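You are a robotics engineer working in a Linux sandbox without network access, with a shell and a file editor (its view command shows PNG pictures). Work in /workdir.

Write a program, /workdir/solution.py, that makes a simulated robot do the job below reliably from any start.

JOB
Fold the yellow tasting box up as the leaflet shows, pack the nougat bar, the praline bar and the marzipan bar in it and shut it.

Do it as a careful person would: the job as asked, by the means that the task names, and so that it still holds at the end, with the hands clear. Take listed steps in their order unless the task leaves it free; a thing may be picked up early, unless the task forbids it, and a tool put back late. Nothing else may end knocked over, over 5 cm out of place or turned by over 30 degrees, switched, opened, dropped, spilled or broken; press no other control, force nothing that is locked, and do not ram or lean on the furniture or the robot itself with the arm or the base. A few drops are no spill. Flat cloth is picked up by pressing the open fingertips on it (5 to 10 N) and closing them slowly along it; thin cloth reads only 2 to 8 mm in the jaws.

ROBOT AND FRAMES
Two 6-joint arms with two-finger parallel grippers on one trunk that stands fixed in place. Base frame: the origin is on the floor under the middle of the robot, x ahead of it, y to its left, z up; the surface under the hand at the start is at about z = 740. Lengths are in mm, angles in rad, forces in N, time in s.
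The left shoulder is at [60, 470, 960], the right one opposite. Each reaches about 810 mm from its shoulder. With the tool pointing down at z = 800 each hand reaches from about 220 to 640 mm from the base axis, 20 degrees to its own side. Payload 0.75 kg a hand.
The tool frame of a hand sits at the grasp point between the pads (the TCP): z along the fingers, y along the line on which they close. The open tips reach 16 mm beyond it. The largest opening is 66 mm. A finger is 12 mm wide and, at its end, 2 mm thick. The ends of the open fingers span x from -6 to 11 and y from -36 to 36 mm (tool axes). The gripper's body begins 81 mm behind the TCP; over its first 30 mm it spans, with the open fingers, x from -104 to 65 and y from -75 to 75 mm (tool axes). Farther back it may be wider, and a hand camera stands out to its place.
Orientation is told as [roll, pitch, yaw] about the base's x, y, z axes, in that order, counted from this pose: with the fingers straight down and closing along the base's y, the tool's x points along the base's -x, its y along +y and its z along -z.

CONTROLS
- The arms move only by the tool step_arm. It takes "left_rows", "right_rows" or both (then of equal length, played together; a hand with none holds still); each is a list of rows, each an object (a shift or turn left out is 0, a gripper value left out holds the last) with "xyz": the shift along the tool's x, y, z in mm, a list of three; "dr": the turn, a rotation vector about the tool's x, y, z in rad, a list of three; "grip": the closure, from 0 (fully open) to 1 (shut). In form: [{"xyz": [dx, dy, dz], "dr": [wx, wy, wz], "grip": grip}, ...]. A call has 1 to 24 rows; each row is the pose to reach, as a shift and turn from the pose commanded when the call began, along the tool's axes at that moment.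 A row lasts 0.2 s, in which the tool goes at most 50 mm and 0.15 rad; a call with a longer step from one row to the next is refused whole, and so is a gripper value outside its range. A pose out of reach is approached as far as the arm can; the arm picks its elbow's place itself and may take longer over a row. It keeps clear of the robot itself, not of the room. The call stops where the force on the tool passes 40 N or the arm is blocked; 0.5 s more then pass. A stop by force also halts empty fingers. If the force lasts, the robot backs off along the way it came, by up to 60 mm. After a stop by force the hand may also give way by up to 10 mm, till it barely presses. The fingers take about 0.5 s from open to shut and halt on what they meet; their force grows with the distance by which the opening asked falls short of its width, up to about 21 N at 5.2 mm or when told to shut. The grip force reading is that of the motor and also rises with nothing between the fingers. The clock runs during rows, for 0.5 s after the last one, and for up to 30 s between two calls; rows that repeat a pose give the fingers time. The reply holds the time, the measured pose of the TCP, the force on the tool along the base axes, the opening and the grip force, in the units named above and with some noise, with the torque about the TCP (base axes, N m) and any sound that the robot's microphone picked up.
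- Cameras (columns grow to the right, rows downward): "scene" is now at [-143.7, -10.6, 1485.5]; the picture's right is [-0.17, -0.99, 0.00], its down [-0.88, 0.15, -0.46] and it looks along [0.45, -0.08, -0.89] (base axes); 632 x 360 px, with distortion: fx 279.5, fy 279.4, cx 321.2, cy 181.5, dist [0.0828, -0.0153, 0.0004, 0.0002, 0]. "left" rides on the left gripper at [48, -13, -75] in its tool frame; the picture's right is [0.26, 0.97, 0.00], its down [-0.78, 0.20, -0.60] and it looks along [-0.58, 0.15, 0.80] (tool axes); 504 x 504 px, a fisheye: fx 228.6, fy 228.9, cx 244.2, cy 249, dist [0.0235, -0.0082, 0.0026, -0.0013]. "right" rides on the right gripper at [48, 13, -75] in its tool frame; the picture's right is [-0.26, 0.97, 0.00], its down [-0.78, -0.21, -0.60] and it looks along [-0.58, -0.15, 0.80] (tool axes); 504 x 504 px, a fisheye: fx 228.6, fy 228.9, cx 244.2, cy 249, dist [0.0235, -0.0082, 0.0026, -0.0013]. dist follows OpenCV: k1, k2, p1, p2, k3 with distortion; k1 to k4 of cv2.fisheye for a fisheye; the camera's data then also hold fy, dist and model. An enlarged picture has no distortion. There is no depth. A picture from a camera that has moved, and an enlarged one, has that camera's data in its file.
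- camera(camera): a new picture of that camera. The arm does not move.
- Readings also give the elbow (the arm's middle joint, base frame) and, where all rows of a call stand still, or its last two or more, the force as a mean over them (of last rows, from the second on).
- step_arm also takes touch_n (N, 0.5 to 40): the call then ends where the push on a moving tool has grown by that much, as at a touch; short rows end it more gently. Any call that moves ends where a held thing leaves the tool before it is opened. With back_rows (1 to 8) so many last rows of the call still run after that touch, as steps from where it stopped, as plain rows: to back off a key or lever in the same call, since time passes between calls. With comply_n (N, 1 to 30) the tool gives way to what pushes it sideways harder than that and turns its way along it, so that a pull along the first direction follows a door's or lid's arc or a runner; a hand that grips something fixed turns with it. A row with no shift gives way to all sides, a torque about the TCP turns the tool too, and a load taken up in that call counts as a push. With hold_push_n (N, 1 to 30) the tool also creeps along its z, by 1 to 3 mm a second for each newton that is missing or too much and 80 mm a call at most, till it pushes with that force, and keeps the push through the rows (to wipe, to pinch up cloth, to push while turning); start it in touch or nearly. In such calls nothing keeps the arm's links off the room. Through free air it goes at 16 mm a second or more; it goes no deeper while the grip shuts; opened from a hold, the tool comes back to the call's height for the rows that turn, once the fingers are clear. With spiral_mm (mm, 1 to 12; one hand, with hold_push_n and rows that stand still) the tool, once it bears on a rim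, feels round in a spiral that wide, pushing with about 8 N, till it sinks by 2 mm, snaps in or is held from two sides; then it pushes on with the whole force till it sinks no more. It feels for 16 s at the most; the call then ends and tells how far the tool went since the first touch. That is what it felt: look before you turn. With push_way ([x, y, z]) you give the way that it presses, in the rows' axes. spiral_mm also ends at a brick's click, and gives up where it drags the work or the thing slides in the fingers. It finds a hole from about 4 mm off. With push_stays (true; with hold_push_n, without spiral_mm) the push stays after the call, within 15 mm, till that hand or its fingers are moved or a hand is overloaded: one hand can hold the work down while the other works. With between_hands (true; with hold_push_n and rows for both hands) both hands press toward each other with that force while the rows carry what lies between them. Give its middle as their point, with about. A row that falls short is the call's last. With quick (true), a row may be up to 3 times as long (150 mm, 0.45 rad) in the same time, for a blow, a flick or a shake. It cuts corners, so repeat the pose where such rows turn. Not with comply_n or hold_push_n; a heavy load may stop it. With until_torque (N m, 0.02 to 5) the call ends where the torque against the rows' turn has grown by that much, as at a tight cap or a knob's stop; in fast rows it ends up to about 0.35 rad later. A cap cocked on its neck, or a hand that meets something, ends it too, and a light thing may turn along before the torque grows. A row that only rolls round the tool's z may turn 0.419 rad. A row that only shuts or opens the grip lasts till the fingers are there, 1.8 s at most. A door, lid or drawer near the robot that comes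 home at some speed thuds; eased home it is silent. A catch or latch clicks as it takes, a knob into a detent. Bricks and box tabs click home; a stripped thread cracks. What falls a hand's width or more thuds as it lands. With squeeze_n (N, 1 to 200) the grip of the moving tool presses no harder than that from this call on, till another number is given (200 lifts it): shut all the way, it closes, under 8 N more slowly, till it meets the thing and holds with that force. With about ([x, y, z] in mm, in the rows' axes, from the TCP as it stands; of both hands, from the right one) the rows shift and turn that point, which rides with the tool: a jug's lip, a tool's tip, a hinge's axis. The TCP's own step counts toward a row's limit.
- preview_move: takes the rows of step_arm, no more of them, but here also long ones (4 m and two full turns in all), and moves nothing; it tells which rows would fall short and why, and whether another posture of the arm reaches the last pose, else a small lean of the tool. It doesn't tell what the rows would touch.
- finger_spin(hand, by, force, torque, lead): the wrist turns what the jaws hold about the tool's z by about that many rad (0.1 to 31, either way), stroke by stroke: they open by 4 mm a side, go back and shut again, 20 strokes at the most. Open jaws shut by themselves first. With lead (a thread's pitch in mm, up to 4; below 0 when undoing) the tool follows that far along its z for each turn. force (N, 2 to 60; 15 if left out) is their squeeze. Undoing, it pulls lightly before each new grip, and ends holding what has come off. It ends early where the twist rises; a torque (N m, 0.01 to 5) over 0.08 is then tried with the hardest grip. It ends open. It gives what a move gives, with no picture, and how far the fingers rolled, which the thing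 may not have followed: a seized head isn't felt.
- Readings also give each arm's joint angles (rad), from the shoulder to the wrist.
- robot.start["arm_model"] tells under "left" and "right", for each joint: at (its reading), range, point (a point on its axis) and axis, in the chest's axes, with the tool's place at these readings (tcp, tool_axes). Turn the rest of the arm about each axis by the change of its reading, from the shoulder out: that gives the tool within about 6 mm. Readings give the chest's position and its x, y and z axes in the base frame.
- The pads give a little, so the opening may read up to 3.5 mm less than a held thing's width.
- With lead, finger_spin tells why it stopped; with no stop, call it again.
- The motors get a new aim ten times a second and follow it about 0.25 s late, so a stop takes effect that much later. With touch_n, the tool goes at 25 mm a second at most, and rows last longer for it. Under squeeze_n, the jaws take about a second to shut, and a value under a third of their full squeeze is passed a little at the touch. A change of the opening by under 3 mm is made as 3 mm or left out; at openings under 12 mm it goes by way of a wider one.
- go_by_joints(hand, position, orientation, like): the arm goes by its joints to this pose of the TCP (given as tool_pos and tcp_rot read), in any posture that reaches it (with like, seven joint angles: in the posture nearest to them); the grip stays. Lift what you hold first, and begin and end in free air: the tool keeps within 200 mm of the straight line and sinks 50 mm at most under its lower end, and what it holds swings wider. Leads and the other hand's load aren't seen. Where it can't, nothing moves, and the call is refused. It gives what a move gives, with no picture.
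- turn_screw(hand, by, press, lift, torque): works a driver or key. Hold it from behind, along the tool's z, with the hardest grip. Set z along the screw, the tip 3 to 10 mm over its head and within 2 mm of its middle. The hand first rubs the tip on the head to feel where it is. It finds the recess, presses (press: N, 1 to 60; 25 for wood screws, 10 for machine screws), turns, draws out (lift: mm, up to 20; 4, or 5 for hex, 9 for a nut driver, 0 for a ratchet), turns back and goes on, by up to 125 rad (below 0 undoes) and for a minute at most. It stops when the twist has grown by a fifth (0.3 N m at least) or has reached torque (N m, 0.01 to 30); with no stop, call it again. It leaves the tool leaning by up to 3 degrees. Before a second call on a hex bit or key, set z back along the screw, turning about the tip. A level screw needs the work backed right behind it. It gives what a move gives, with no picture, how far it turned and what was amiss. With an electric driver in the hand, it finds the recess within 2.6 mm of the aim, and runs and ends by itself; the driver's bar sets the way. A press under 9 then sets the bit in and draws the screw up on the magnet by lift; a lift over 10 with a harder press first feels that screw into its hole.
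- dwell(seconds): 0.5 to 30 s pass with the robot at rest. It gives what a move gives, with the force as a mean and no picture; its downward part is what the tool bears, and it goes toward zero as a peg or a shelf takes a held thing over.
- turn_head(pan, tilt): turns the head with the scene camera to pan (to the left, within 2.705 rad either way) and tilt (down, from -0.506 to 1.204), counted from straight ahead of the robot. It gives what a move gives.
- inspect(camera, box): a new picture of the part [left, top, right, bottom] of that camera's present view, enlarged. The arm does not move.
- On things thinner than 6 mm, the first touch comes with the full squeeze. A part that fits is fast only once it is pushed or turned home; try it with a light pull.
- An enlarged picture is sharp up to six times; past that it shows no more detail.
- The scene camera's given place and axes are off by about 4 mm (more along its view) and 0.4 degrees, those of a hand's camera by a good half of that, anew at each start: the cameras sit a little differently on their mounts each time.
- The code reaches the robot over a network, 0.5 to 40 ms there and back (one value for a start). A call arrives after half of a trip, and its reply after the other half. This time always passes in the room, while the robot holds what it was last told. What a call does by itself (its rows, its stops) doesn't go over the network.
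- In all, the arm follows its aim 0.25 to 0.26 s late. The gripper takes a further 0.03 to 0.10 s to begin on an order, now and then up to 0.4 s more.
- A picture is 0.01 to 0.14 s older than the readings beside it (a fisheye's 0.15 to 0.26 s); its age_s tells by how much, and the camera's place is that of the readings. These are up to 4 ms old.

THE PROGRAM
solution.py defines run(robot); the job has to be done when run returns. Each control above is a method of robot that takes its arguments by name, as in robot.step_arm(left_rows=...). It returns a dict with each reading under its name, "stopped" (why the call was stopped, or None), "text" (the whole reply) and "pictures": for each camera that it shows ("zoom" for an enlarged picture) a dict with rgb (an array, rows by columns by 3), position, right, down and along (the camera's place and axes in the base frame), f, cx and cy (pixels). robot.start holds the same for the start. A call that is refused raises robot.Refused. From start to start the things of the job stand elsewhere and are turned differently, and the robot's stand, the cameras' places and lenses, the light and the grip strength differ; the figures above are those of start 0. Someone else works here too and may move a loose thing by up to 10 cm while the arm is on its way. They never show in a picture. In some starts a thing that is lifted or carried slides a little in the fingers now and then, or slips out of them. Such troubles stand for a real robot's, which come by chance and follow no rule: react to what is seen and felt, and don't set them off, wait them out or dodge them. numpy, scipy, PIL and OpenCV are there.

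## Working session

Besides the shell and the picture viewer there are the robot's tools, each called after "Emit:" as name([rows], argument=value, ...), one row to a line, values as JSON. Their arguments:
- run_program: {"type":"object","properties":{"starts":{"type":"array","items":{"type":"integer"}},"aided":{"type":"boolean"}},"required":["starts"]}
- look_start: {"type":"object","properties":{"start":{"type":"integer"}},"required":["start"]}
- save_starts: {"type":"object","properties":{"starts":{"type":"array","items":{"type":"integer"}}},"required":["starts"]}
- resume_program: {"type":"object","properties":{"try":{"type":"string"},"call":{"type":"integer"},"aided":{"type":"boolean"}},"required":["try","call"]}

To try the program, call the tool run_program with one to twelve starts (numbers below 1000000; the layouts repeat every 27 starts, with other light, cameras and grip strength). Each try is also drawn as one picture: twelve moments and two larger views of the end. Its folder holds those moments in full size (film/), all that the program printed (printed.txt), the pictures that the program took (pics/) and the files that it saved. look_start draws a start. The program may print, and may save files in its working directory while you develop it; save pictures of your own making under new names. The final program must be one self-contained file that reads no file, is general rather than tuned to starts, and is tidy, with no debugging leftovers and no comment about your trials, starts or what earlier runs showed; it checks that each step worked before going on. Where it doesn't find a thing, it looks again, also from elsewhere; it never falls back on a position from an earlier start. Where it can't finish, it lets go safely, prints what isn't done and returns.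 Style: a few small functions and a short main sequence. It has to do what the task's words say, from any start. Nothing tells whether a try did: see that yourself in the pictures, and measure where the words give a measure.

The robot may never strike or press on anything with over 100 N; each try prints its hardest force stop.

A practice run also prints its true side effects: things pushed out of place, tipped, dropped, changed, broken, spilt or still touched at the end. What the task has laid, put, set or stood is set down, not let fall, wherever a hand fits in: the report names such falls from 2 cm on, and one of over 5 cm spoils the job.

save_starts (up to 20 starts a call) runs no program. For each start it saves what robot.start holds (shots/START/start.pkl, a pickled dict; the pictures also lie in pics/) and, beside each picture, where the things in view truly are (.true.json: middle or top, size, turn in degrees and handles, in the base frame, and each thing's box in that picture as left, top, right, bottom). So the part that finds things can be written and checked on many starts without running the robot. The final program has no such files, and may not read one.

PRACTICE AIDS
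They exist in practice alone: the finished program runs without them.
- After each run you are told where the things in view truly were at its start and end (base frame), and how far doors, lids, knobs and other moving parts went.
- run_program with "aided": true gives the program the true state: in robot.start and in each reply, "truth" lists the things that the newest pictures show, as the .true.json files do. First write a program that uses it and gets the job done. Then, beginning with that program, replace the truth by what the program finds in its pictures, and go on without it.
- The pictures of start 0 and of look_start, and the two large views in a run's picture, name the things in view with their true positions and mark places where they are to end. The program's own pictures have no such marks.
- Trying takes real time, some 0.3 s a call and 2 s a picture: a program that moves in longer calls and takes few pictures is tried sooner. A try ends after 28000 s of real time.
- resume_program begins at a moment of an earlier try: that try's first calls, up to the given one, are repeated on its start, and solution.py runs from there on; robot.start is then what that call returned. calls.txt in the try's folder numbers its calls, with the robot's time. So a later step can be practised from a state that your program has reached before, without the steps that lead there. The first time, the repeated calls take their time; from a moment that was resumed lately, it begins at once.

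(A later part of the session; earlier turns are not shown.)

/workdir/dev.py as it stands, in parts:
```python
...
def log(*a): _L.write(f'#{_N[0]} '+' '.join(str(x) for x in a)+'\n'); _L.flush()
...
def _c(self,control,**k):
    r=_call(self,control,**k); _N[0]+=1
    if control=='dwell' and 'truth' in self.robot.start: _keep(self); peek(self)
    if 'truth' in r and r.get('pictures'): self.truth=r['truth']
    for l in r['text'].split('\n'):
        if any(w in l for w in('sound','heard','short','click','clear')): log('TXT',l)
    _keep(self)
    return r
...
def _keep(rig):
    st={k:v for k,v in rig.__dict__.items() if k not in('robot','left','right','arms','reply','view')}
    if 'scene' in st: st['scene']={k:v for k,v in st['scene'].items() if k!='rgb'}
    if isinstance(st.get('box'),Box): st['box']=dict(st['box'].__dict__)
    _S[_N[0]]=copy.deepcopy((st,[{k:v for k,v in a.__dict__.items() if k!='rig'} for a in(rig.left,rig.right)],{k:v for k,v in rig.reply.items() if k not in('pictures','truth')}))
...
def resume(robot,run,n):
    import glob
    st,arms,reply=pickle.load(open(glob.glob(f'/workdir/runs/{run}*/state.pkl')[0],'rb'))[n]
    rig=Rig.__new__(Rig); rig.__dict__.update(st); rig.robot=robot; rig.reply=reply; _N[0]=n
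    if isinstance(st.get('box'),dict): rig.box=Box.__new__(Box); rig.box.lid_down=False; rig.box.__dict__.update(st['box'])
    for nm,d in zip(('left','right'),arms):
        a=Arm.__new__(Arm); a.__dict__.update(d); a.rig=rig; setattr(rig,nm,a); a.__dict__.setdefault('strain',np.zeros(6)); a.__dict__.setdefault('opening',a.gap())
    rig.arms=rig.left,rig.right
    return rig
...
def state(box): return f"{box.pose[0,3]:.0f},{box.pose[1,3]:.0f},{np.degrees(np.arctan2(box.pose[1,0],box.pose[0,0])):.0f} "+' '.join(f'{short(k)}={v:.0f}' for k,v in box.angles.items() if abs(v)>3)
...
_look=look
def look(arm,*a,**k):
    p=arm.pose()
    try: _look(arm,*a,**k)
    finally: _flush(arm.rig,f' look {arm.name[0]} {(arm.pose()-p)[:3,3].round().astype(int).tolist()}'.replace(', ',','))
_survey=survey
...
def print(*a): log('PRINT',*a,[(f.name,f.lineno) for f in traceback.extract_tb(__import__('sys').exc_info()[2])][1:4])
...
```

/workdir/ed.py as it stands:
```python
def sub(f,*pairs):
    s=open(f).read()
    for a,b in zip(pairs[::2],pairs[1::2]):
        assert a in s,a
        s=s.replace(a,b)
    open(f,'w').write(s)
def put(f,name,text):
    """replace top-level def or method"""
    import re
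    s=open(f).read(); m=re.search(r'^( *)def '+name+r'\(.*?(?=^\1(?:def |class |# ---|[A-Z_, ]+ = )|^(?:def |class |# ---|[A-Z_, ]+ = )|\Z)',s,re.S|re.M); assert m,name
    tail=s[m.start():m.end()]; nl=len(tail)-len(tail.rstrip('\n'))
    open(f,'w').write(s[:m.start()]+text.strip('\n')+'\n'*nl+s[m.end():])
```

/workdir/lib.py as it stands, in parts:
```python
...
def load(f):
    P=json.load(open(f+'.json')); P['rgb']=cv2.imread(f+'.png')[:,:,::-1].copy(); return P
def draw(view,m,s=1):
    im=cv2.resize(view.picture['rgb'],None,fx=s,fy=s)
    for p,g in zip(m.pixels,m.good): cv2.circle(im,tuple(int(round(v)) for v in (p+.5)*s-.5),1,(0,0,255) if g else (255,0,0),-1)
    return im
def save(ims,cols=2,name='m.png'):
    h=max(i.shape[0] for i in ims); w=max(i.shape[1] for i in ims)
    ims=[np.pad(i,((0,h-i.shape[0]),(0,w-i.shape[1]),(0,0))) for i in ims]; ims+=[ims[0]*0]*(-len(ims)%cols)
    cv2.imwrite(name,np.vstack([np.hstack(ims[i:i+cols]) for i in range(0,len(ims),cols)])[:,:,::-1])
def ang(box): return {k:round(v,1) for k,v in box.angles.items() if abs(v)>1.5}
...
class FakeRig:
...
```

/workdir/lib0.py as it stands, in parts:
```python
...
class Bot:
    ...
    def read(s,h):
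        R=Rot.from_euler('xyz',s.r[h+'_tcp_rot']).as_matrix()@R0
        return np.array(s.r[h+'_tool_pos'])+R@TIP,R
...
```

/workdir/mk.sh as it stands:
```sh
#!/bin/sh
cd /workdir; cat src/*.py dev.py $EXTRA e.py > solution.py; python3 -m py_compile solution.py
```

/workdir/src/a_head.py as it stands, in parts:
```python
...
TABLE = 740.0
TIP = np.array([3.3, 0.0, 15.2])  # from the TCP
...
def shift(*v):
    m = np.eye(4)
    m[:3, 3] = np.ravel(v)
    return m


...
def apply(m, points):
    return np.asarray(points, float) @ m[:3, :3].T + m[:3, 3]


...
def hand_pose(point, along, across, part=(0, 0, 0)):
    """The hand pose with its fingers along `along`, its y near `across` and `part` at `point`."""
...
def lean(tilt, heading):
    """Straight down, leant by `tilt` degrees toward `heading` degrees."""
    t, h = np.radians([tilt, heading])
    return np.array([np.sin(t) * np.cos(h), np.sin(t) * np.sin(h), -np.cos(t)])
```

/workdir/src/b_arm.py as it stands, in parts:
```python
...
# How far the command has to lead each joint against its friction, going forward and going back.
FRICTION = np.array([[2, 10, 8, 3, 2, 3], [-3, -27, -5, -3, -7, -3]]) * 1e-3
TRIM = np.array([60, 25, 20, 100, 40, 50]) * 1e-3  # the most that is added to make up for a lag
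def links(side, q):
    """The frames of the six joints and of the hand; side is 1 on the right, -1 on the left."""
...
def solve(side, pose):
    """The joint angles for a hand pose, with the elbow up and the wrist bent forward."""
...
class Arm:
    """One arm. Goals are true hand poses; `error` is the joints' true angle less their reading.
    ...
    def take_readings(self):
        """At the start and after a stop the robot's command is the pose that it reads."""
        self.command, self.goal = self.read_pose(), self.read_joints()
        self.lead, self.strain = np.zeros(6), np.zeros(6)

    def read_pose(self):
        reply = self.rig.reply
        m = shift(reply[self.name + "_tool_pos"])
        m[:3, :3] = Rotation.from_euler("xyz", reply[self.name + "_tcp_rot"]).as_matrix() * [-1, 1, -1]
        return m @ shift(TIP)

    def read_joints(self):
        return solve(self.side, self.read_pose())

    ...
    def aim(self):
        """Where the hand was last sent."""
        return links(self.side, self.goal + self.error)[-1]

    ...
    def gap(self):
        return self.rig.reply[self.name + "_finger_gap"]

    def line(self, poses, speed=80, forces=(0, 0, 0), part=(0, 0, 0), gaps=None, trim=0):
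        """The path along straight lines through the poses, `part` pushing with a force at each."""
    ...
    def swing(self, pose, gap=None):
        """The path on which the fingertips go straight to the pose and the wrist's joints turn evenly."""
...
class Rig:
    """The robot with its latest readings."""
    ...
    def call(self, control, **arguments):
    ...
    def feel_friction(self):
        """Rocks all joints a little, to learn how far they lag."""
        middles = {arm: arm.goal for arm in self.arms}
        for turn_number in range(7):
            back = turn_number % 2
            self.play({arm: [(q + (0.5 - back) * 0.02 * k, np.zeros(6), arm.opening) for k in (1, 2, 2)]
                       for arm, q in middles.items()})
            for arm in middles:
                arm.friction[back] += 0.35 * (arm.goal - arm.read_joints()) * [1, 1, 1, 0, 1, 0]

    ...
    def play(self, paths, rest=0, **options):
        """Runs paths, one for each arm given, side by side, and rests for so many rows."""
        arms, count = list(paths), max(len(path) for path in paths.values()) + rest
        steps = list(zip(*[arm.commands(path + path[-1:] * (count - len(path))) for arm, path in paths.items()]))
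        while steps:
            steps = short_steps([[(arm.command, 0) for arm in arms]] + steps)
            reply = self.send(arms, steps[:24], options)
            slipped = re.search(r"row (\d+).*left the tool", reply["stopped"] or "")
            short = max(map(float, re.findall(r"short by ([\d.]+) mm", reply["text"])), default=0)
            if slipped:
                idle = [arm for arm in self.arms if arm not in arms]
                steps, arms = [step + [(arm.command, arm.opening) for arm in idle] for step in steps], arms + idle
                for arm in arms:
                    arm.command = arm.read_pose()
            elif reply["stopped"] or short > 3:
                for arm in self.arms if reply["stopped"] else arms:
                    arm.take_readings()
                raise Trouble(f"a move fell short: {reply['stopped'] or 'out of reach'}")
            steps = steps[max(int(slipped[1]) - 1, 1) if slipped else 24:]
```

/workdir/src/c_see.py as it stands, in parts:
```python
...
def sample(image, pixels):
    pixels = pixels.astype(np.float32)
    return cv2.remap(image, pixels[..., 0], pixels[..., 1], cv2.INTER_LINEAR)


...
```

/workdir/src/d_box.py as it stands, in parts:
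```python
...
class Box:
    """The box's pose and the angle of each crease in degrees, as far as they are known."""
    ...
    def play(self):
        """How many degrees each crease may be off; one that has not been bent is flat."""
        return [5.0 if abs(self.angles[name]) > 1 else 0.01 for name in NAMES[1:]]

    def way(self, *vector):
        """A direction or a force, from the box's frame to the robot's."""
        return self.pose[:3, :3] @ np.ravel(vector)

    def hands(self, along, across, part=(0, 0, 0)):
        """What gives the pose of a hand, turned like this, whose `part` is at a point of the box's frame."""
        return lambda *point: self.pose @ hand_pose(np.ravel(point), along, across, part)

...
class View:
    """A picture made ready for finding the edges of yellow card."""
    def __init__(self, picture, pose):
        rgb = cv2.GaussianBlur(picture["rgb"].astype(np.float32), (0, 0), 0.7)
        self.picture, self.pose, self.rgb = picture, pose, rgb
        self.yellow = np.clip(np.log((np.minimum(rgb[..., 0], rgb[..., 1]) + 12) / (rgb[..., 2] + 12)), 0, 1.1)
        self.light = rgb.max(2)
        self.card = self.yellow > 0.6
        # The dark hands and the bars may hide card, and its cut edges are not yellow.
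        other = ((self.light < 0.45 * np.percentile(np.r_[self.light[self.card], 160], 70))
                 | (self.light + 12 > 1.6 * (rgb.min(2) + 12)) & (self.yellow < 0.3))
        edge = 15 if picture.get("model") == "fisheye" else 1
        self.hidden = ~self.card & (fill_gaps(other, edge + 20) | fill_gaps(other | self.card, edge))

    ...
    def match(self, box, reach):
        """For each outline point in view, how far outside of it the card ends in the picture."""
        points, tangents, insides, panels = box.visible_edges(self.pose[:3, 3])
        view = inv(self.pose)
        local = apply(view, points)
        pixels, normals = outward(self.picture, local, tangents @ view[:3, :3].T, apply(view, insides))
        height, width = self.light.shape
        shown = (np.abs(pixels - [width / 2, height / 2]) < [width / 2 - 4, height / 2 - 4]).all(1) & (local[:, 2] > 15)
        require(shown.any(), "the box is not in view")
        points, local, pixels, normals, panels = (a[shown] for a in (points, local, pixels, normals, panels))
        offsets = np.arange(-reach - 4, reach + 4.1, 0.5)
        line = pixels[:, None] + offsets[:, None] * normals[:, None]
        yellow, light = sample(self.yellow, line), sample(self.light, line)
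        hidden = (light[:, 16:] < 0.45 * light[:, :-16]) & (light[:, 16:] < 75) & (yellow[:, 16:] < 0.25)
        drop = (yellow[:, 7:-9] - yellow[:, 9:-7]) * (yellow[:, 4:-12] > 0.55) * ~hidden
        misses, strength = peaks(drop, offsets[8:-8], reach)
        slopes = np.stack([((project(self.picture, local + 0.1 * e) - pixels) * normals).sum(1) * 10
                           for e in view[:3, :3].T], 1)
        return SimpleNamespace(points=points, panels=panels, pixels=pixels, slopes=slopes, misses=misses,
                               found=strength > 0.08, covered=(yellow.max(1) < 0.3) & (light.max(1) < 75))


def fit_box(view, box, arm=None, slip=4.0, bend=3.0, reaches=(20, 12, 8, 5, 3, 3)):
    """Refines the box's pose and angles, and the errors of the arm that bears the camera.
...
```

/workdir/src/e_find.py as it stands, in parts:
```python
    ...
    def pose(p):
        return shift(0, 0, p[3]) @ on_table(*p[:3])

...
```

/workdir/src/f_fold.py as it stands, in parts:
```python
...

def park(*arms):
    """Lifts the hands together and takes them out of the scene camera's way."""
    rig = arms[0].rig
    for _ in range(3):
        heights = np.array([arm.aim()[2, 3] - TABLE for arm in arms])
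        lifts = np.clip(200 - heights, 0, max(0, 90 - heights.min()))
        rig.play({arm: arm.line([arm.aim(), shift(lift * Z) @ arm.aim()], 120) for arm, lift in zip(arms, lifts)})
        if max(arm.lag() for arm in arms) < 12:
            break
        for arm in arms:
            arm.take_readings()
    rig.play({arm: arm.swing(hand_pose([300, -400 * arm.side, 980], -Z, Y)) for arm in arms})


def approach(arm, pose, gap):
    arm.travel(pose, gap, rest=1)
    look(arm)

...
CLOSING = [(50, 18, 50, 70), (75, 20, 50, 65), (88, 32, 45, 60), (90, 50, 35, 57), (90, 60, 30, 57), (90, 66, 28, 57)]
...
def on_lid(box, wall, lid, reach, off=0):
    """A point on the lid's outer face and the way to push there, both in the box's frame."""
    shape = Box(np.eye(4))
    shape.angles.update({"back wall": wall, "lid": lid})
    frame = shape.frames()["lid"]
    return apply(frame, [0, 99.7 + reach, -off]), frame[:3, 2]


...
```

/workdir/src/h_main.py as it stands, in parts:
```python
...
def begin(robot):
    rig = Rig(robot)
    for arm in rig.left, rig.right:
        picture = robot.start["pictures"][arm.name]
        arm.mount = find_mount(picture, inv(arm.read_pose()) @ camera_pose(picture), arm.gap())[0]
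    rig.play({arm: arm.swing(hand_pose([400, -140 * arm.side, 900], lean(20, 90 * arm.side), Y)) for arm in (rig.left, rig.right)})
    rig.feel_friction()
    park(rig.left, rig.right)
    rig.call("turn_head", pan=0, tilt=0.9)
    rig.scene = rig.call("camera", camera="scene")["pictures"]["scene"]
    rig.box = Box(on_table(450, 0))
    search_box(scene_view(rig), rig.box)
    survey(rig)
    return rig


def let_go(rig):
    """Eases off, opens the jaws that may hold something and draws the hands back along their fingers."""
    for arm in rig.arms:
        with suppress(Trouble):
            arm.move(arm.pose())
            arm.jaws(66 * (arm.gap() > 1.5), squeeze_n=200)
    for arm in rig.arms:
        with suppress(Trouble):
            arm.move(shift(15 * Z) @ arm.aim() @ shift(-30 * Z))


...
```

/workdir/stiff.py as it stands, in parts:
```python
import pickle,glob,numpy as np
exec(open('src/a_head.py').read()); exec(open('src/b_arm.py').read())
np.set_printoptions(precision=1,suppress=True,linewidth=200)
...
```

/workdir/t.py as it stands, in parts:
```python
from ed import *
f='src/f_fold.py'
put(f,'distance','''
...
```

View /workdir/m.png

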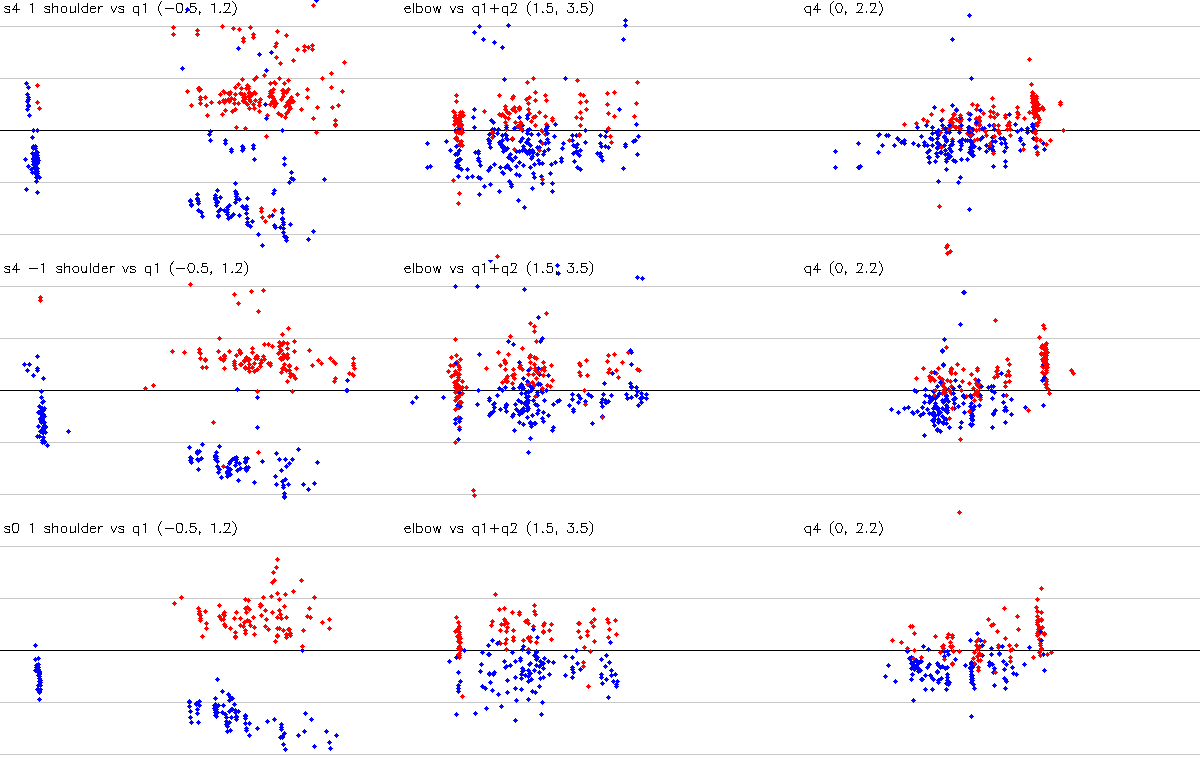

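```bash
cd /workdir && cat > t2.py <<'E'
from lib import *
np.set_printoptions(precision=0)
for f in sorted(glob.glob('runs/0[6-9]*start4/state.pkl')):
    run=f.split('/')[1]; 
    if int(run[:3])<int(sys.argv[1]): continue
    S=pickle.load(open(f,'rb')); o=[]; lt=None
    for n in sorted(S):
        st,arms,reply=S[n]; v=[]
        if reply['time_s']==lt: continue
        lt=reply['time_s']
        if reply['stopped']: o.append(f"[{n} {reply['stopped'][:50]}]")
        for d in arms:
            a=Arm.__new__(Arm); a.__dict__.update(d); a.rig=SimpleNamespace(reply=reply)
            q=a.read_joints()
            if q[1]<-0.3 and a.goal[1]<-0.3: v.append(int((a.goal+a.lead-q)[1]*1e3))
        if len(v)==2: o.append(f'{n}:{v[0]},{v[1]}')
    print(run,*o)
E
python3 t2.py 69; for r in 070 073 076 077 078 079; do head -3 runs/${r}_start4/calls.txt | cut -c1-200; done
```

```text
069_start4 11:-17,-12 12:-13,-9 31:-16,-11 47:-6,-11 63:-15,-13 77:-15,-14 91:-15,-13 162:-16,-6 180:-11,-14 197:-10,-17 [288 stopped in row 1 (right hand): the force on the to] [293 stopped in row 5 (left hand): the arm was blocked ]
070_start4
071_start4 [309 stopped in row 2 (right hand): the force on the to]
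072_start4
073_start4 [327 stopped in row 11 (left hand): the force on the to]
074_start4 [308 stopped in row 3 (left hand): the arm was blocked ]
075_start4 [343 stopped in row 5 (left hand): the force on the too] [366 stopped in row 1 (right hand): the force on the to]
076_start4
077_start4 [351 stopped in row 1 (right hand): the force on the to] 359:-2,-15 [375 stopped in row 1 (right hand): the force on the to] 383:-4,-6 [399 stopped in row 1 (right hand): the force on the to]
078_start4 352:-19,-16 381:-10,-13 410:-16,-10 439:-14,-14 450:-10,-12 [455 stopped in row 6 (left hand): the force on the too] 463:-9,10
079_start4
080_start4 478:-10,-11 497:-15,-9 515:-12,-11
081_start4 480:7,16 498:8,5 511:8,11 523:8,9 551:8,5 576:34,12 600:35,9
082_start4 525:8,9 550:8,17 578:8,10 646:12,13
1 1.6 s step_arm
2 2.7 s step_arm
3 4.0 s step_arm
1 1.6 s step_arm
2 2.7 s step_arm
3 4.0 s step_arm
1 1.6 s step_arm
2 2.7 s step_arm
3 4.0 s step_arm
1 1.6 s step_arm
2 2.7 s step_arm
3 4.0 s step_arm
1 1.6 s step_arm
2 2.7 s step_arm
3 4.0 s step_arm
1 1.6 s step_arm
2 2.7 s step_arm
3 4.0 s step_arm
```

```bash
cd /workdir && cat > t4.py <<'E'
from lib import *
np.set_printoptions(precision=0)
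run=sys.argv[1]; S=pickle.load(open(glob.glob(f'runs/{run}*/state.pkl')[0],'rb'))
for n in range(int(sys.argv[2]),int(sys.argv[3])):
    st,arms,reply=S[n]; v=[]
    for d in arms:
        a=Arm.__new__(Arm); a.__dict__.update(d); a.rig=SimpleNamespace(reply=reply)
        v.append(((solve(a.side,a.command)-a.read_joints())*1e3).astype(int))
    print(n,reply['time_s'],*v,[l[:150] for l in reply['text'].split('\n') if not re.match(r'(left|right|chest|head|time)[ _]',l)][:3])
E
python3 t4.py 081 463 482; python3 t4.py 081 565 577
```

```text
463 698.7 [-1  6  0 -9 -2 -8] [ -4  57  33 -25  22  -6] []
464 699.8 [ 11  47 -12  14 -20 -39] [ -4  57  35 -21  19  -9] []
465 701.0 [  7 -50   2  -8  -1  28] [ -4  57  34 -21  20  -7] []
466 702.2 [ 6 -4  0  0  2 26] [ -4  57  34 -22  19  -4] []
467 703.5 [ 7 -4  0 -5 -7 18] [ -4  57  34 -22  19  -4] []
468 704.5 [-15  11  17  20   8 -43] [ -4  56  36 -18  18  -8] []
469 705.2 [ -7 -25  -3  -2   6 -13] [ -4  56  36 -18  18  -8] []
470 706.0 [ -9 -34   5   3   1 -18] [ -4  57  36 -18  18  -8] []
471 706.7 [ -1 -31   4  -5  -2  -6] [ -4  57  36 -18  18  -8] []
472 707.4 [  2 -32  -3   3   0  -4] [ -4  57  36 -18  18  -8] []
473 712.9 [ 5 10 13  2 -3 -5] [ -4  56  36 -19  17  -4] []
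474 712.9 [ 5 10 13  2 -3 -5] [ -4  56  36 -19  17  -4] []
475 714.6 [107 144 -72 137 -66 -71] [ -4  57  36 -19  17  -4] []
476 716.4 [  -4  208   48  240  -79 -357] [   1  195   16   13 -102 -116] []
477 717.3 [  0  55  19  38 -19 -56] [  0  50   7  11 -29 -18] []
478 718.2 [ 0  1  0  3  1 -5] [ 0 -1  4  0 -6  0] []
479 723.6 [ 115  497  -43 1114 -464 -618] [  487  1057 -1042   356  -425 -2266] []
480 725.6 [ 21   7   5 -11  13  21] [ 232  180  -86   27  -65 -390] []
481 725.6 [ 21   7   5 -11  13  21] [ 26  16  -2 -47  17  43] []
565 860.0 [10  8 11 -9  3 14] [  7 -11   0   9  -4 -16] []
566 861.6 [10  8 11 -9  3 14] [  6 -57 -10   8  57 -12] []
567 863.0 [10  8 11 -9  3 14] [ 6 33 -4  7 -3 -8] []
568 864.5 [10  8 11 -9  3 14] [   6  180   30    8 -190   -8] []
569 865.2 [ 19  41  16 -19   1  23] [  6  -8 -17   8   6  -8] []
570 866.3 [ 8  9 -2 -8  0  7] [  6  -8 -17   8   6  -8] []
571 867.0 [ 8  9 -2 -8  0  7] [ 13  13 -26  10   9  -9] []
572 868.3 [ 8  9 -2 -8  0  7] [ 4 -4 -7  3  0 -6] []
573 869.5 [  13   30  127   -9 -148   12] [ 4 -3 -7  3  0 -6] []
574 870.6 [12  9 -4 -9  6 13] [   2   62   45    3 -126   -4] []
575 871.5 [12  9 -4 -9  6 13] [  6  -1 -21   8   4  -9] []
576 873.6 [   1  -60 -146    1  171    1] [ 557  771 -622  -36 -160  560] []
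```

```bash
cd /workdir && sed -i 's/solve(a.side,a.command)/a.goal+a.lead+a.strain/' t4.py; python3 t4.py 081 451 481 | cut -c1-90 > a.txt;  python3 t4.py 080 451 479 | cut -c1-90 > b.txt; paste <(awk '{gsub(/[][]/," "); print $1,$2,$4,$10}' a.txt) <(awk '{gsub(/[][]/," "); print $1,$2,$4,$10}' b.txt)
```

```text
Traceback (most recent call last):
  File "/workdir/t4.py", line 5, in <module>
    st,arms,reply=S[n]; v=[]
                  ~^^^
KeyError: 451
Traceback (most recent call last):
  File "/workdir/t4.py", line 5, in <module>
    st,arms,reply=S[n]; v=[]
                  ~^^^
KeyError: 451
```

```bash
cd /workdir && python3 t4.py 081 452 481 | cut -c1-90 > a.txt;  python3 t4.py 080 452 479 | cut -c1-90 > b.txt; paste <(awk '{gsub(/[][]/," "); print $1,$2,$4,$10}' a.txt) <(awk '{gsub(/[][]/," "); print $1,$2,$4,$10}' b.txt)
```

```text
452 683.8 8 -10	452 684.0 5 -10
453 685.1 9 -10	453 685.4 11 -10
454 685.1 9 -10	454 685.4 11 -10
455 687.0 12 -10	455 687.2 9 -10
456 687.7 9 -10	456 687.9 4 -10
457 693.0 8 450	457 693.3 4 450
458 695.1 9 3	458 695.5 4 2
459 695.1 9 3	459 695.5 4 2
460 696.7 8 25	460 697.1 4 24
461 697.9 8 55	461 698.2 4 54
462 697.9 8 55	462 698.2 4 54
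463 698.7 17 57	463 699.2 15 54
464 699.8 -45 57	464 700.5 -51 56
465 701.0 4 57	465 701.3 -55 56
466 702.2 5 57	466 702.0 -56 56
467 703.5 8 57	467 703.1 11 56
468 704.5 -34 56	468 704.1 -24 56
469 705.2 -36 56	469 704.8 -29 56
470 706.0 -38 57	470 705.6 -29 56
471 706.7 -31 57	471 706.3 1 56
472 707.4 10 57	472 707.0 7 56
473 712.9 10 56	473 712.5 7 56
474 712.9 10 56	474 712.5 7 56
475 714.6 -29 57	475 714.3 -26 56
476 716.4 -25 -36	476 716.0 -25 -39
477 717.3 2 5	477 721.4 -10 -187
478 718.2 1 -1	478 723.3 -10 -11
479 723.6 7 -150	
480 725.6 7 16	
```

```bash
cd /workdir; cat > e.py <<'E'
def experiment(robot):
    np.set_printoptions(precision=0)
    rig=Rig(robot)
    def lags(t): log(t,rig.reply['time_s'],*[(a.goal+a.lead-a.read_joints())*1e3 for a in rig.arms])
    def rock():
        mid={a:a.goal for a in rig.arms}
        for s in 1,-1:
            rig.play({a:[(q+s*0.03*k,np.zeros(6),66) for k in (1,2,2,2)] for a,q in mid.items()}); lags(f' rock {s}')
    park(*rig.arms); lags('park'); rock()
    for a in rig.arms: a.take_readings()
    park(*rig.arms); lags('desync'); rock()
    for a in rig.arms:
        P=hand_pose([300, -400 * a.side, 980], -Z, Y)
        r=rig.call('go_by_joints',hand=a.name,position=apply(P,-TIP).tolist(),orientation=[0,0,0]); log(r['text'][:300])
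        a.take_readings(); a.command=P; a.goal=solve(a.side,P)
    lags('gone'); rock()
E
./mk.sh
```

```text
(no output)
```

Emit:
run_program(starts=[4], aided=true)

```text
start 4: the program ran to its end; ended at 16 s after 12 calls; force stops 0; side effects: none; picture: runs/083_start4/film.png
truly, at the start (base frame, mm): yellow tasting box middle [478.0, -55.0, 741.0], turned 7.0 degrees; nougat bar middle [370.0, -277.0, 750.0], turned 1.0 degrees; yellow tasting box inside top [478.0, -53.0, 743.0], turned 7.0 degrees; praline bar middle [570.0, -272.0, 750.0], turned -176.0 degrees; marzipan bar middle [487.0, 314.0, 750.0], turned -165.0 degrees; yellow tasting box left lid wing middle [369.0, 91.0, 741.0], turned to 0.0 degrees (shut 90.0, open 0.0); yellow tasting box left back ear middle [369.0, 12.0, 741.0], turned to 0.0 degrees (shut 90.0, open 0.0); yellow tasting box inner wall middle [493.0, -178.0, 741.0], turned to 0.0 degrees (shut 90.0, open 0.0); yellow tasting box lid middle [459.0, 99.0, 741.0], turned to -0.0 degrees (shut 90.0, open 0.0); yellow tasting box lid flap middle [450.0, 169.0, 741.0], turned to 0.0 degrees (shut 90.0, open 0.0); yellow tasting box wall top middle [490.0, -156.0, 741.0], turned to -0.0 degrees (shut 90.0, open 0.0); yellow tasting box left front ear middle [389.0, -147.0, 741.0], turned to 0.0 degrees (shut 90.0, open 0.0); yellow tasting box front wall middle [488.0, -135.0, 741.0], turned to -0.0 degrees (shut 90.0, open 0.0); yellow tasting box back wall middle [468.0, 25.0, 741.0], turned to -0.0 degrees (shut 90.0, open 0.0); yellow tasting box left side middle [378.0, -67.0, 741.0], turned to 0.0 degrees (shut 90.0, open 0.0); yellow tasting box right lid wing middle [548.0, 113.0, 741.0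], turned to 0.0 degrees (shut 90.0, open 0.0)
truly, at the end (base frame, mm): yellow tasting box middle [478.0, -55.0, 741.0], turned 7.0 degrees; nougat bar middle [370.0, -277.0, 750.0], turned 1.0 degrees; yellow tasting box inside top [478.0, -53.0, 743.0], turned 7.0 degrees; praline bar middle [570.0, -272.0, 750.0], turned -176.0 degrees; marzipan bar middle [487.0, 314.0, 750.0], turned -165.0 degrees; yellow tasting box lid flap middle [450.0, 169.0, 741.0], turned to 0.0 degrees (shut 90.0, open 0.0); yellow tasting box left front ear middle [389.0, -147.0, 741.0], turned to 0.0 degrees (shut 90.0, open 0.0); yellow tasting box inner wall middle [493.0, -178.0, 741.0], turned to 0.0 degrees (shut 90.0, open 0.0); yellow tasting box wall top middle [490.0, -156.0, 741.0], turned to -0.0 degrees (shut 90.0, open 0.0); yellow tasting box left lid wing middle [369.0, 91.0, 741.0], turned to 0.0 degrees (shut 90.0, open 0.0); yellow tasting box front wall middle [488.0, -135.0, 741.0], turned to -0.0 degrees (shut 90.0, open 0.0); yellow tasting box lid middle [459.0, 99.0, 741.0], turned to -0.0 degrees (shut 90.0, open 0.0)
truly, parts that move: yellow tasting box left lid wing turns from 90 (shut) to 0 (open) degrees: 0 at the start, 0 to 0 on the way, 0 at the end; yellow tasting box left back ear turns from 90 (shut) to 0 (open) degrees: 0 at the start, 0 to 0 on the way, 0 at the end; yellow tasting box inner wall turns from 90 (shut) to 0 (open) degrees: 0 at the start, 0 to 0 on the way, 0 at the end; yellow tasting box lid turns from 90 (shut) to 0 (open) degrees: -0 at the start, -0 to -0 on the way, -0 at the end; yellow tasting box lid flap turns from 90 (shut) to 0 (open) degrees: 0 at the start, 0 to 0 on the way, 0 at the end; yellow tasting box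 wall top turns from 90 (shut) to 0 (open) degrees: -0 at the start, -0 to -0 on the way, -0 at the end; yellow tasting box left front ear turns from 90 (shut) to 0 (open) degrees: 0 at the start, 0 to 0 on the way, 0 at the end; yellow tasting box front wall turns from 90 (shut) to 0 (open) degrees: -0 at the start, -0 to -0 on the way, -0 at the end
```

```bash
cd /workdir && cat runs/083*/log.txt
```

```text
#2 park 3.1 [  1. -15.   8. -12.  -4.   4.] [  1. -15.  11.  -6.  -7.   5.]
#3  rock 1 4.4 [12. 16.  9. -9.  3. 16.] [ 2. 18.  8. -1.  5.  0.]
#4  rock -1 6.1 [  7. -18.  -8. -17.  -4.   2.] [ -2. -13. -11.  -5.   1.  -3.]
#6 desync 8.0 [ 4. 33. 13.  7. 15.  6.] [15. 25. 18.  6.  9. 15.]
#7  rock 1 9.3 [ 8. 32.  8. 10. 15. 13.] [ 9. 31. 15.  9.  8.  8.]
#8  rock -1 11.0 [ -0.   6. -11.   1.  10.   5.] [11.  2. -4. -9. -1. 17.]
#9 time_s: 11.8
left_tool_pos: [305.4, 401.0, 997.5]
left_tcp_rot: [0.004, -0.012, 0.0]
left_ft_force: [0.7, 0.2, 1.8]
left_moment: [-0.02, -0.3, -0.04]
left_finger_gap: 66.0
left_finger_force: 0.0
left_joint angles: [0.279, -0.326, 0.0, 2.121, -0.007, 1.337, 0.279]
left_elbow: [21.9, 481.1, 1262.9]
ri
#10 time_s: 12.7
left_tool_pos: [304.7, 400.7, 996.3]
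left_tcp_rot: [0.003, -0.007, 0.0]
left_ft_force: [1.9, 0.6, 2.6]
left_moment: [-0.04, -0.33, -0.09]
left_finger_gap: 66.0
left_finger_force: 0.0
left_joint angles: [0.279, -0.325, 0.0, 2.121, -0.005, 1.34, 0.281]
left_elbow: [21.9, 481.1, 1262.9]
ri
#10 gone 12.7 [ 0.  1.  3.  5.  2. -1.] [5. 4. 4. 3. 4. 3.]
#11  rock 1 14.0 [-1.  6. -0.  3.  2.  4.] [-2.  6.  4.  2. -3. -1.]
#12  rock -1 15.7 [ -4. -26.  -9.  -2.  -8.  -6.] [  7. -19. -10.  -6.  -7.  12.]
```

```bash
cd /workdir && cat > e.py <<'E'
def experiment(robot):
    np.set_printoptions(precision=0)
    rig=Rig(robot)
    def lag(): return np.array([(a.goal+a.lead-a.read_joints())*1e3 for a in rig.arms])
    P={a:hand_pose([300, -400 * a.side, 980], -Z, Y) for a in rig.arms}
    def go(s): rig.play({a:[(solve(a.side,P[a])+s*0.03*k,np.zeros(6),66) for k in (0,1,2,2,2)] for a in rig.arms}); return lag()
    def rock(t):
        L=[go(s) for s in (1,-1,1,-1,1,-1)]; log(t,*np.mean(L,0))
    park(*rig.arms); rock('start')
    for s in 1,-1,1:
        go(s)
        for a in rig.arms:
            r=rig.call('go_by_joints',hand=a.name,position=apply(P[a],-TIP).tolist(),orientation=[0,0,0])
            a.take_readings(); a.command=P[a]; a.goal=solve(a.side,P[a])
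        log(' gone',s,*lag()); rock('after')
    for s in 1,-1:
        try: rig.play({rig.left:rig.left.line([shift(0,0,60*s)@P[rig.left],shift(0,0,-60*s)@P[rig.left]])},touch_n=0.5)
        except Trouble as e: log(str(e)[:80])
        rock('stop')
E
./mk.sh
```

```text
(no output)
```

Emit:
run_program(starts=[4], aided=true)

```text
start 4: the program ran to its end; ended at 76 s after 49 calls; force stops 0; side effects: none; picture: runs/084_start4/film.png
truly, at the start (base frame, mm): yellow tasting box middle [478.0, -55.0, 741.0], turned 7.0 degrees; nougat bar middle [370.0, -277.0, 750.0], turned 1.0 degrees; yellow tasting box inside top [478.0, -53.0, 743.0], turned 7.0 degrees; praline bar middle [570.0, -272.0, 750.0], turned -176.0 degrees; marzipan bar middle [487.0, 314.0, 750.0], turned -165.0 degrees; yellow tasting box left lid wing middle [369.0, 91.0, 741.0], turned to 0.0 degrees (shut 90.0, open 0.0); yellow tasting box left back ear middle [369.0, 12.0, 741.0], turned to 0.0 degrees (shut 90.0, open 0.0); yellow tasting box inner wall middle [493.0, -178.0, 741.0], turned to 0.0 degrees (shut 90.0, open 0.0); yellow tasting box lid middle [459.0, 99.0, 741.0], turned to -0.0 degrees (shut 90.0, open 0.0); yellow tasting box lid flap middle [450.0, 169.0, 741.0], turned to 0.0 degrees (shut 90.0, open 0.0); yellow tasting box wall top middle [490.0, -156.0, 741.0], turned to -0.0 degrees (shut 90.0, open 0.0); yellow tasting box left front ear middle [389.0, -147.0, 741.0], turned to 0.0 degrees (shut 90.0, open 0.0); yellow tasting box front wall middle [488.0, -135.0, 741.0], turned to -0.0 degrees (shut 90.0, open 0.0); yellow tasting box back wall middle [468.0, 25.0, 741.0], turned to -0.0 degrees (shut 90.0, open 0.0); yellow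 tasting box left side middle [378.0, -67.0, 741.0], turned to 0.0 degrees (shut 90.0, open 0.0); yellow tasting box right lid wing middle [548.0, 113.0, 741.0], turned to 0.0 degrees (shut 90.0, open 0.0)
truly, at the end (base frame, mm): yellow tasting box middle [478.0, -55.0, 741.0], turned 7.0 degrees; nougat bar middle [370.0, -277.0, 750.0], turned 1.0 degrees; yellow tasting box inside top [478.0, -53.0, 743.0], turned 7.0 degrees; praline bar middle [570.0, -272.0, 750.0], turned -176.0 degrees; marzipan bar middle [487.0, 314.0, 750.0], turned -165.0 degrees; yellow tasting box lid flap middle [450.0, 169.0, 741.0], turned to 0.0 degrees (shut 90.0, open 0.0); yellow tasting box left front ear middle [389.0, -147.0, 741.0], turned to 0.0 degrees (shut 90.0, open 0.0); yellow tasting box inner wall middle [493.0, -178.0, 741.0], turned to 0.0 degrees (shut 90.0, open 0.0); yellow tasting box wall top middle [490.0, -156.0, 741.0], turned to -0.0 degrees (shut 90.0, open 0.0); yellow tasting box front wall middle [488.0, -135.0, 741.0], turned to -0.0 degrees (shut 90.0, open 0.0); yellow tasting box left lid wing middle [369.0, 91.0, 741.0], turned to 0.0 degrees (shut 90.0, open 0.0); yellow tasting box lid middle [459.0, 99.0, 741.0], turned to -0.0 degrees (shut 90.0, open 0.0)
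truly, parts that move: yellow tasting box left lid wing turns from 90 (shut) to 0 (open) degrees: 0 at the start, 0 to 0 on the way, 0 at the end; yellow tasting box left back ear turns from 90 (shut) to 0 (open) degrees: 0 at the start, 0 to 0 on the way, 0 at the end; yellow tasting box inner wall turns from 90 (shut) to 0 (open) degrees: 0 at the start, 0 to 0 on the way, 0 at the end; yellow tasting box lid turns from 90 (shut) to 0 (open) degrees: -0 at the start, -0 to -0 on the way, -0 at the end; yellow tasting box lid flap turns from 90 (shut) to 0 (open) degrees: 0 at the start, 0 to 0 on the way, 0 at the end; yellow tasting box wall top turns from 90 (shut) to 0 (open) degrees: -0 at the start, -0 to -0 on the way, -0 at the end; yellow tasting box left front ear turns from 90 (shut) to 0 (open) degrees: 0 at the start, 0 to 0 on the way, 0 at the end; yellow tasting box front wall turns from 90 (shut) to 0 (open) degrees: -0 at the start, -0 to -0 on the way, -0 at the end
```

```bash
cd /workdir && cat runs/084*/log.txt
```

```text
#8 start [  7.   0.  -2. -13.   2.   8.] [ 5.  3. -2. -6.  1.  6.]
#11  gone 1 [ -4. -23. -15.   1.  -2.  -4.] [ -5. -27. -15.  -4.  -5.  -7.]
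#17 after [  2. -10.  -5.   1.  -3.   3.] [  2. -13.  -4.  -0.  -2.   1.]
#20  gone -1 [ 2.  3. -1.  1.  8.  5.] [6. 3. 3. 2. 8. 3.]
#26 after [  1. -13.  -3.   1.  -0.   2.] [ -0. -11.  -6.  -2.  -1.  -1.]
#29  gone 1 [ -1. -24. -14.  -2.  -3.   2.] [ -5. -27. -15.  -3.  -6.  -4.]
#35 after [ -1. -11.  -6.   1.  -1.  -1.] [ -2. -11.  -8.   1.   0.  -1.]
#36 a move fell short: stopped in row 1 (left hand): the force on the tool changed b
#42 stop [ 5. -4. -7.  1.  3.  6.] [-4. -1. -1.  6. -0. -5.]
#43 a move fell short: stopped in row 1 (left hand): the force on the tool changed b
#49 stop [-3.  1. -6.  3. 11. -5.] [-0. -1.  1.  3. -2. -2.]
```

```bash
cd /workdir && python3 - <<'E'
from ed import *
f='src/b_arm.py'
sub(f,'''FRICTION = np.array([[2, 10, 8, 3, 2, 3], [-3, -27, -5, -3, -7, -3]]) * 1e-3''','''FRICTION = np.array([[3, 1, 3, 3, 2, 3], [-3, -38, -10, -3, -8, -3]]) * 1e-3''',
'''        """At the start and after a stop the robot's command is the pose that it reads."""
        self.command, self.goal = self.read_pose(), self.read_joints()
        self.lead, self.strain = np.zeros(6), np.zeros(6)
''','''        """At the start and after a stop the robot's command is about the one that keeps the hand where it is."""
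        self.goal, self.lead, self.strain = self.read_joints(), self.friction.mean(0), np.zeros(6)
        self.command, self.unsure = links(self.side, self.goal + self.lead)[-1], True

    def set_command(self):
        """Tells the robot outright the command from which the rows are counted."""
        angles = Rotation.from_matrix(self.command[:3, :3] * [-1, 1, -1]).as_euler("xyz")
        self.rig.call("go_by_joints", hand=self.name, position=apply(self.command, -TIP).tolist(),
                      orientation=angles.tolist(), like=list(self.rig.reply[self.name + "_joint angles"]))
        self.unsure = False
''','''                    arm.command = arm.read_pose()
''','''                    arm.command, arm.unsure = links(arm.side, arm.read_joints() + arm.friction.mean(0))[-1], True
''','''* [1, 1, 1, 0, 1, 0]''','''* [0, 1, 1, 0, 1, 0]''')
f='src/f_fold.py'
put(f,'park','''
def park(*arms):
    """Lifts the hands together and takes them out of the scene camera's way."""
    rig = arms[0].rig
    for _ in range(3):
        heights = np.array([arm.aim()[2, 3] - TABLE for arm in arms])
        lifts = np.clip(200 - heights, 0, max(0, 90 - heights.min()))
        rig.play({arm: arm.line([arm.aim(), shift(lift * Z) @ arm.aim()], 120) for arm, lift in zip(arms, lifts)})
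        if max(arm.lag() for arm in arms) < 25:
            break
        for arm in arms:
            arm.take_readings()
    rig.play({arm: arm.swing(hand_pose([300, -400 * arm.side, 980], -Z, Y)) for arm in arms})
    for arm in arms:
        if arm.unsure:
            arm.set_command()
''')
sub('src/h_main.py','''    rig.play({arm: arm.swing(hand_pose([400, -140 * arm.side, 900], lean(20, 90 * arm.side), Y)) for arm in (rig.left, rig.right)})
    rig.feel_friction()
    park(rig.left, rig.right)
''','''    park(*rig.arms)
    rig.play({arm: arm.swing(hand_pose([400, -140 * arm.side, 900], lean(20, 90 * arm.side), Y)) for arm in rig.arms})
    rig.feel_friction()
    park(*rig.arms)
''','''    for arm in rig.left, rig.right:
        picture''','''    for arm in rig.arms:
        picture''')
sub('dev.py','''a.__dict__.setdefault('opening',a.gap())''','''a.__dict__.setdefault('opening',a.gap())
        if 'unsure' not in d: a.unsure=True; a.friction=FRICTION.copy()''')
E
python3 - <<'E'
exec(open('/workdir/lib.py').read())
box=Box(np.eye(4))
for s in CLOSING:
    P=box.hands(lean(s[2], -90), Y, -33 * Y)(on_lid(box, s[0], s[1], s[3], 0)[0]); print(s,apply(P,[-33*Y,34*Y]).round().tolist())
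E
grep -v look runs/064_start9/log.txt | cut -c1-200 | head -60
```

```text
(50, 18, 50, 70) [[0.0, 114.0, 95.0], [0.0, 157.0, 44.0]]
(75, 20, 50, 65) [[0.0, 67.0, 103.0], [0.0, 110.0, 52.0]]
(88, 32, 45, 60) [[0.0, 34.0, 92.0], [0.0, 82.0, 45.0]]
(90, 50, 35, 57) [[0.0, 19.0, 77.0], [0.0, 74.0, 39.0]]
(90, 60, 30, 57) [[0.0, 13.0, 69.0], [0.0, 71.0, 36.0]]
(90, 66, 28, 57) [[0.0, 10.0, 64.0], [0.0, 69.0, 33.0]]
#362 (45, 10, 85, 30) left at [ -1.9 162.8  81.6] aim [  0.  163.1  80.1] gap 0.0
#363   TRUE  389,-98,3 WT=91 FW=91 IW=90 lid=31 flap=50 LS=89 RS=89 RLW=95 LLW=101 BW=47 LBE=87 RBE=88
#365   TRUE  389,-98,3 WT=92 FW=91 IW=89 lid=31 LS=89 RS=89 BW=47 RLW=95 flap=50 LLW=101 LBE=87 RBE=88
#365 MARK open behind t 642.6 real 14
#366 V left at [-9.5 75.4 47.1] aim [-0.  81.5 45. ] gap 65.9
#367   TRUE  389,-98,3 WT=92 lid=48 FW=91 IW=89 BW=80 LLW=101 LBE=88 flap=50 RLW=95 RBE=88 LS=89 RS=89
#368 V left at [-7.  67.1 33.4] aim [-0.  69.2 32.8] gap 65.9
#369   TRUE  389,-98,3 WT=92 FW=91 IW=89 flap=50 lid=65 BW=91 LBE=90 RBE=90 LLW=101 RLW=95 LS=89 RS=89
#369 MARK lid 66 t 647.0 real 22
#375   TRUE  389,-98,3 lid=66 BW=91 WT=90 flap=50 FW=89 IW=89 LBE=90 LLW=101 LFE=89 LS=89 RS=89
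#380   TRUE  389,-98,3 lid=66 flap=50 WT=90 BW=91 FW=89 IW=89 LBE=90 LLW=101 LFE=89 LS=89 RS=89
#380 MARK ready t 662.6 real 46
#381  right at [ -1.7 -69.4  42.6] aim [ -0.  -63.6  44.4] gap 0.0
#381 V left at [-3.8 67.2 33. ] aim [ 2.5 69.1 32.8] gap 65.8
#382   TRUE  389,-97,3 flap=54 WT=90 lid=66 FW=89 IW=89 BW=90 LBE=90 LFE=89 LLW=101 LS=89 RS=89
#382 MARK  t 663.6 real 48
#383  right at [  2.8 -63.7  38. ] aim [ -0.  -53.6  44.4] gap 0.0
#383 V left at [-0.4 68.5 33.9] aim [ 2.5 69.1 32.8] gap 65.5
#384   TRUE  393,-96,4 WT=90 flap=70 lid=65 FW=89 IW=89 BW=90 LBE=90 LFE=89 LLW=101 LS=89
#384 MARK  t 664.5 real 51
#385  right at [  0.1 -46.   41.9] aim [  0.  -45.6  44.4] gap 0.0
#385 V left at [-0.  67.9 36.5] aim [ 2.5 69.1 32.8] gap 65.8
#386   TRUE  393,-98,3 flap=112 WT=90 lid=62 IW=89 FW=89 BW=91 LFE=89 LBE=90 LLW=101 LS=89
#386 MARK  t 665.2 real 53
#387  right at [ -0.3 -43.6  42.4] aim [  0.  -45.6  44.4] gap 0.0
#387 V left at [ 0.1 67.9 36.5] aim [ 2.5 69.1 32.8] gap 65.6
#388   TRUE  393,-98,3 flap=115 WT=90 lid=62 IW=89 FW=89 BW=90 LFE=89 LBE=90 LLW=101 LS=89
#388 MARK  t 665.9 real 55
#389  right at [ -0.9 -44.2  38.4] aim [ -0.  -47.6  35.4] gap 0.0
#389 V left at [-0.4 68.1 34.7] aim [ 2.5 69.1 32.8] gap 65.6
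#390   TRUE  393,-98,3 flap=113 WT=90 lid=65 IW=89 FW=89 BW=90 LFE=89 LBE=89 LLW=101 LS=89
#390 MARK  t 666.8 real 57
#391  right at [ -1.1 -46.8  36.3] aim [ -0.  -47.6  35.4] gap 0.0
#391 V left at [-0.3 64.9 32.2] aim [ 2.5 69.1 24.8] gap 65.8
#392   TRUE  393,-99,3 flap=112 WT=90 lid=66 IW=89 FW=89 BW=91 LFE=89 LBE=90 LLW=101 LS=89 RS=89
#392 MARK  t 667.5 real 58
#393  right at [ -1.2 -48.1  35.5] aim [ -0.  -47.6  35.4] gap 0.0
#393 V left at [-0.2 64.4 30.5] aim [ 2.5 69.1 16.8] gap 66.0
#394   TRUE  393,-99,3 flap=111 WT=90 lid=67 IW=89 FW=89 BW=91 LFE=89 LBE=90 LLW=101 LS=89
#394 MARK  t 668.2 real 60
#396   TRUE right off 385,-98,2 BW=86 lid=93 LBE=89 WT=90 LLW=101 FW=89 flap=86 IW=89 LS=89 RS=89 LFE=89
#397  right at [ -1.4 -92.3  71.9] aim [ -0.  -91.6  69.4] gap 0.0
#397 V left at [-5.4 72.4  6.1] aim [ 2.5 69.1  8.8] gap 66.0
#398   TRUE  387,-94,2 BW=86 lid=97 LBE=89 WT=90 LLW=100 FW=89 IW=89 LS=90 flap=82 RS=90 LFE=89
#398 MARK  t 672.7 real 69
#401   TRUE  391,-98,1 WT=90 FW=89 IW=89 flap=82 LFE=89 lid=97 BW=86 LBE=89 RLW=95 LLW=100 RS=90
#401 MARK  t 694.9 real 84
```

```bash
cd /workdir && python3 - <<'E'
from ed import *
sub('src/d_box.py','''        other = ((self.light < 0.45 * np.percentile(np.r_[self.light[self.card], 160], 70))
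                 | (self.light + 12 > 1.6 * (rgb.min(2) + 12)) & (self.yellow < 0.3))
''','''        self.wrapper = np.uint8((self.light + 12 > 1.6 * (rgb.min(2) + 12)) & (self.yellow < 0.3))
        other = self.wrapper | (self.light < 0.45 * np.percentile(np.r_[self.light[self.card], 160], 70))
''','''        hidden = (light[:, 16:] < 0.45 * light[:, :-16]) & (light[:, 16:] < 75) & (yellow[:, 16:] < 0.25)
''','''        hidden = (light[:, 16:] < 0.45 * light[:, :-16]) & (light[:, 16:] < 75) & (yellow[:, 16:] < 0.25)
        hidden |= sample(self.wrapper, line[:, 16:]) > 0
''')
sub('dev.py','''    p=arm.pose()
    try: _look(arm,*a,**k)
''','''    p=arm.pose(); _keep(arm.rig); _S[-_N[0]-1]=_S[_N[0]]
    try: _look(arm,*a,**k)
''','''    if control=='dwell' and''','''    if r.get('pictures'): self.picsum=int(list(r['pictures'].values())[0]['rgb'].sum())
    if control=='dwell' and''')
E
cat >> lib.py <<'E'
def picture(run,n,_c={}):
    d=glob.glob(f'/workdir/runs/{run}*')[0]
    if d not in _c: _c[d]={int(cv2.imread(f).sum()):f[:-4] for f in glob.glob(d+'/pics/*.png')}
    return load(_c[d][FakeRig(run,n).picsum])
E
ls runs/082_start4/pics | grep left.png | tr '\n' ' '; cat > t5.py <<'E'
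from lib import *
fs=sorted(glob.glob('runs/082_start4/pics/*left.png'))
for n,f in (590,fs[2]),(627,fs[3]):
    r=FakeRig('082',n); a=r.left; p=a.pose(); v=View(load(f[:-4]),a.pose()@a.mount); b=r.box.pose
    m=fit_box(v,r.box,a,4,r.box.play(),(30,20,12,8,5,3,3)); print((a.pose()-p)[:3,3],(r.box.pose-b)[:2,3],m.good.sum(),ang(r.box))
    if n==590: save([draw(v,m,2)[:600,:600]],1)
E
python3 t5.py
```

```text
641_left.png 643_left.png 650_left.png 688_left.png [ 0.7 -2.   0.6] [-0.6  1.3] 84 {'front wall': np.float64(91.1), 'wall top': np.float64(78.8), 'inner wall': np.float64(97.9), 'back wall': np.float64(38.8), 'lid': np.float64(21.0), 'lid flap': np.float64(59.9), 'right side': np.float64(86.4), 'right front ear': np.float64(90.1), 'right back ear': np.float64(86.2), 'right lid wing': np.float64(84.5), 'left side': np.float64(87.9), 'left front ear': np.float64(90.0), 'left back ear': np.float64(84.6), 'left lid wing': np.float64(90.1)}
[ -6.    5.3 -11.3] [ 0.1 -1.4] 43 {'front wall': np.float64(87.5), 'wall top': np.float64(80.2), 'inner wall': np.float64(97.9), 'back wall': np.float64(39.8), 'lid': np.float64(19.9), 'lid flap': np.float64(54.5), 'right side': np.float64(87.8), 'right front ear': np.float64(90.1), 'right back ear': np.float64(86.2), 'right lid wing': np.float64(81.4), 'left side': np.float64(85.5), 'left front ear': np.float64(90.0), 'left back ear': np.float64(85.7), 'left lid wing': np.float64(90.3)}
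```

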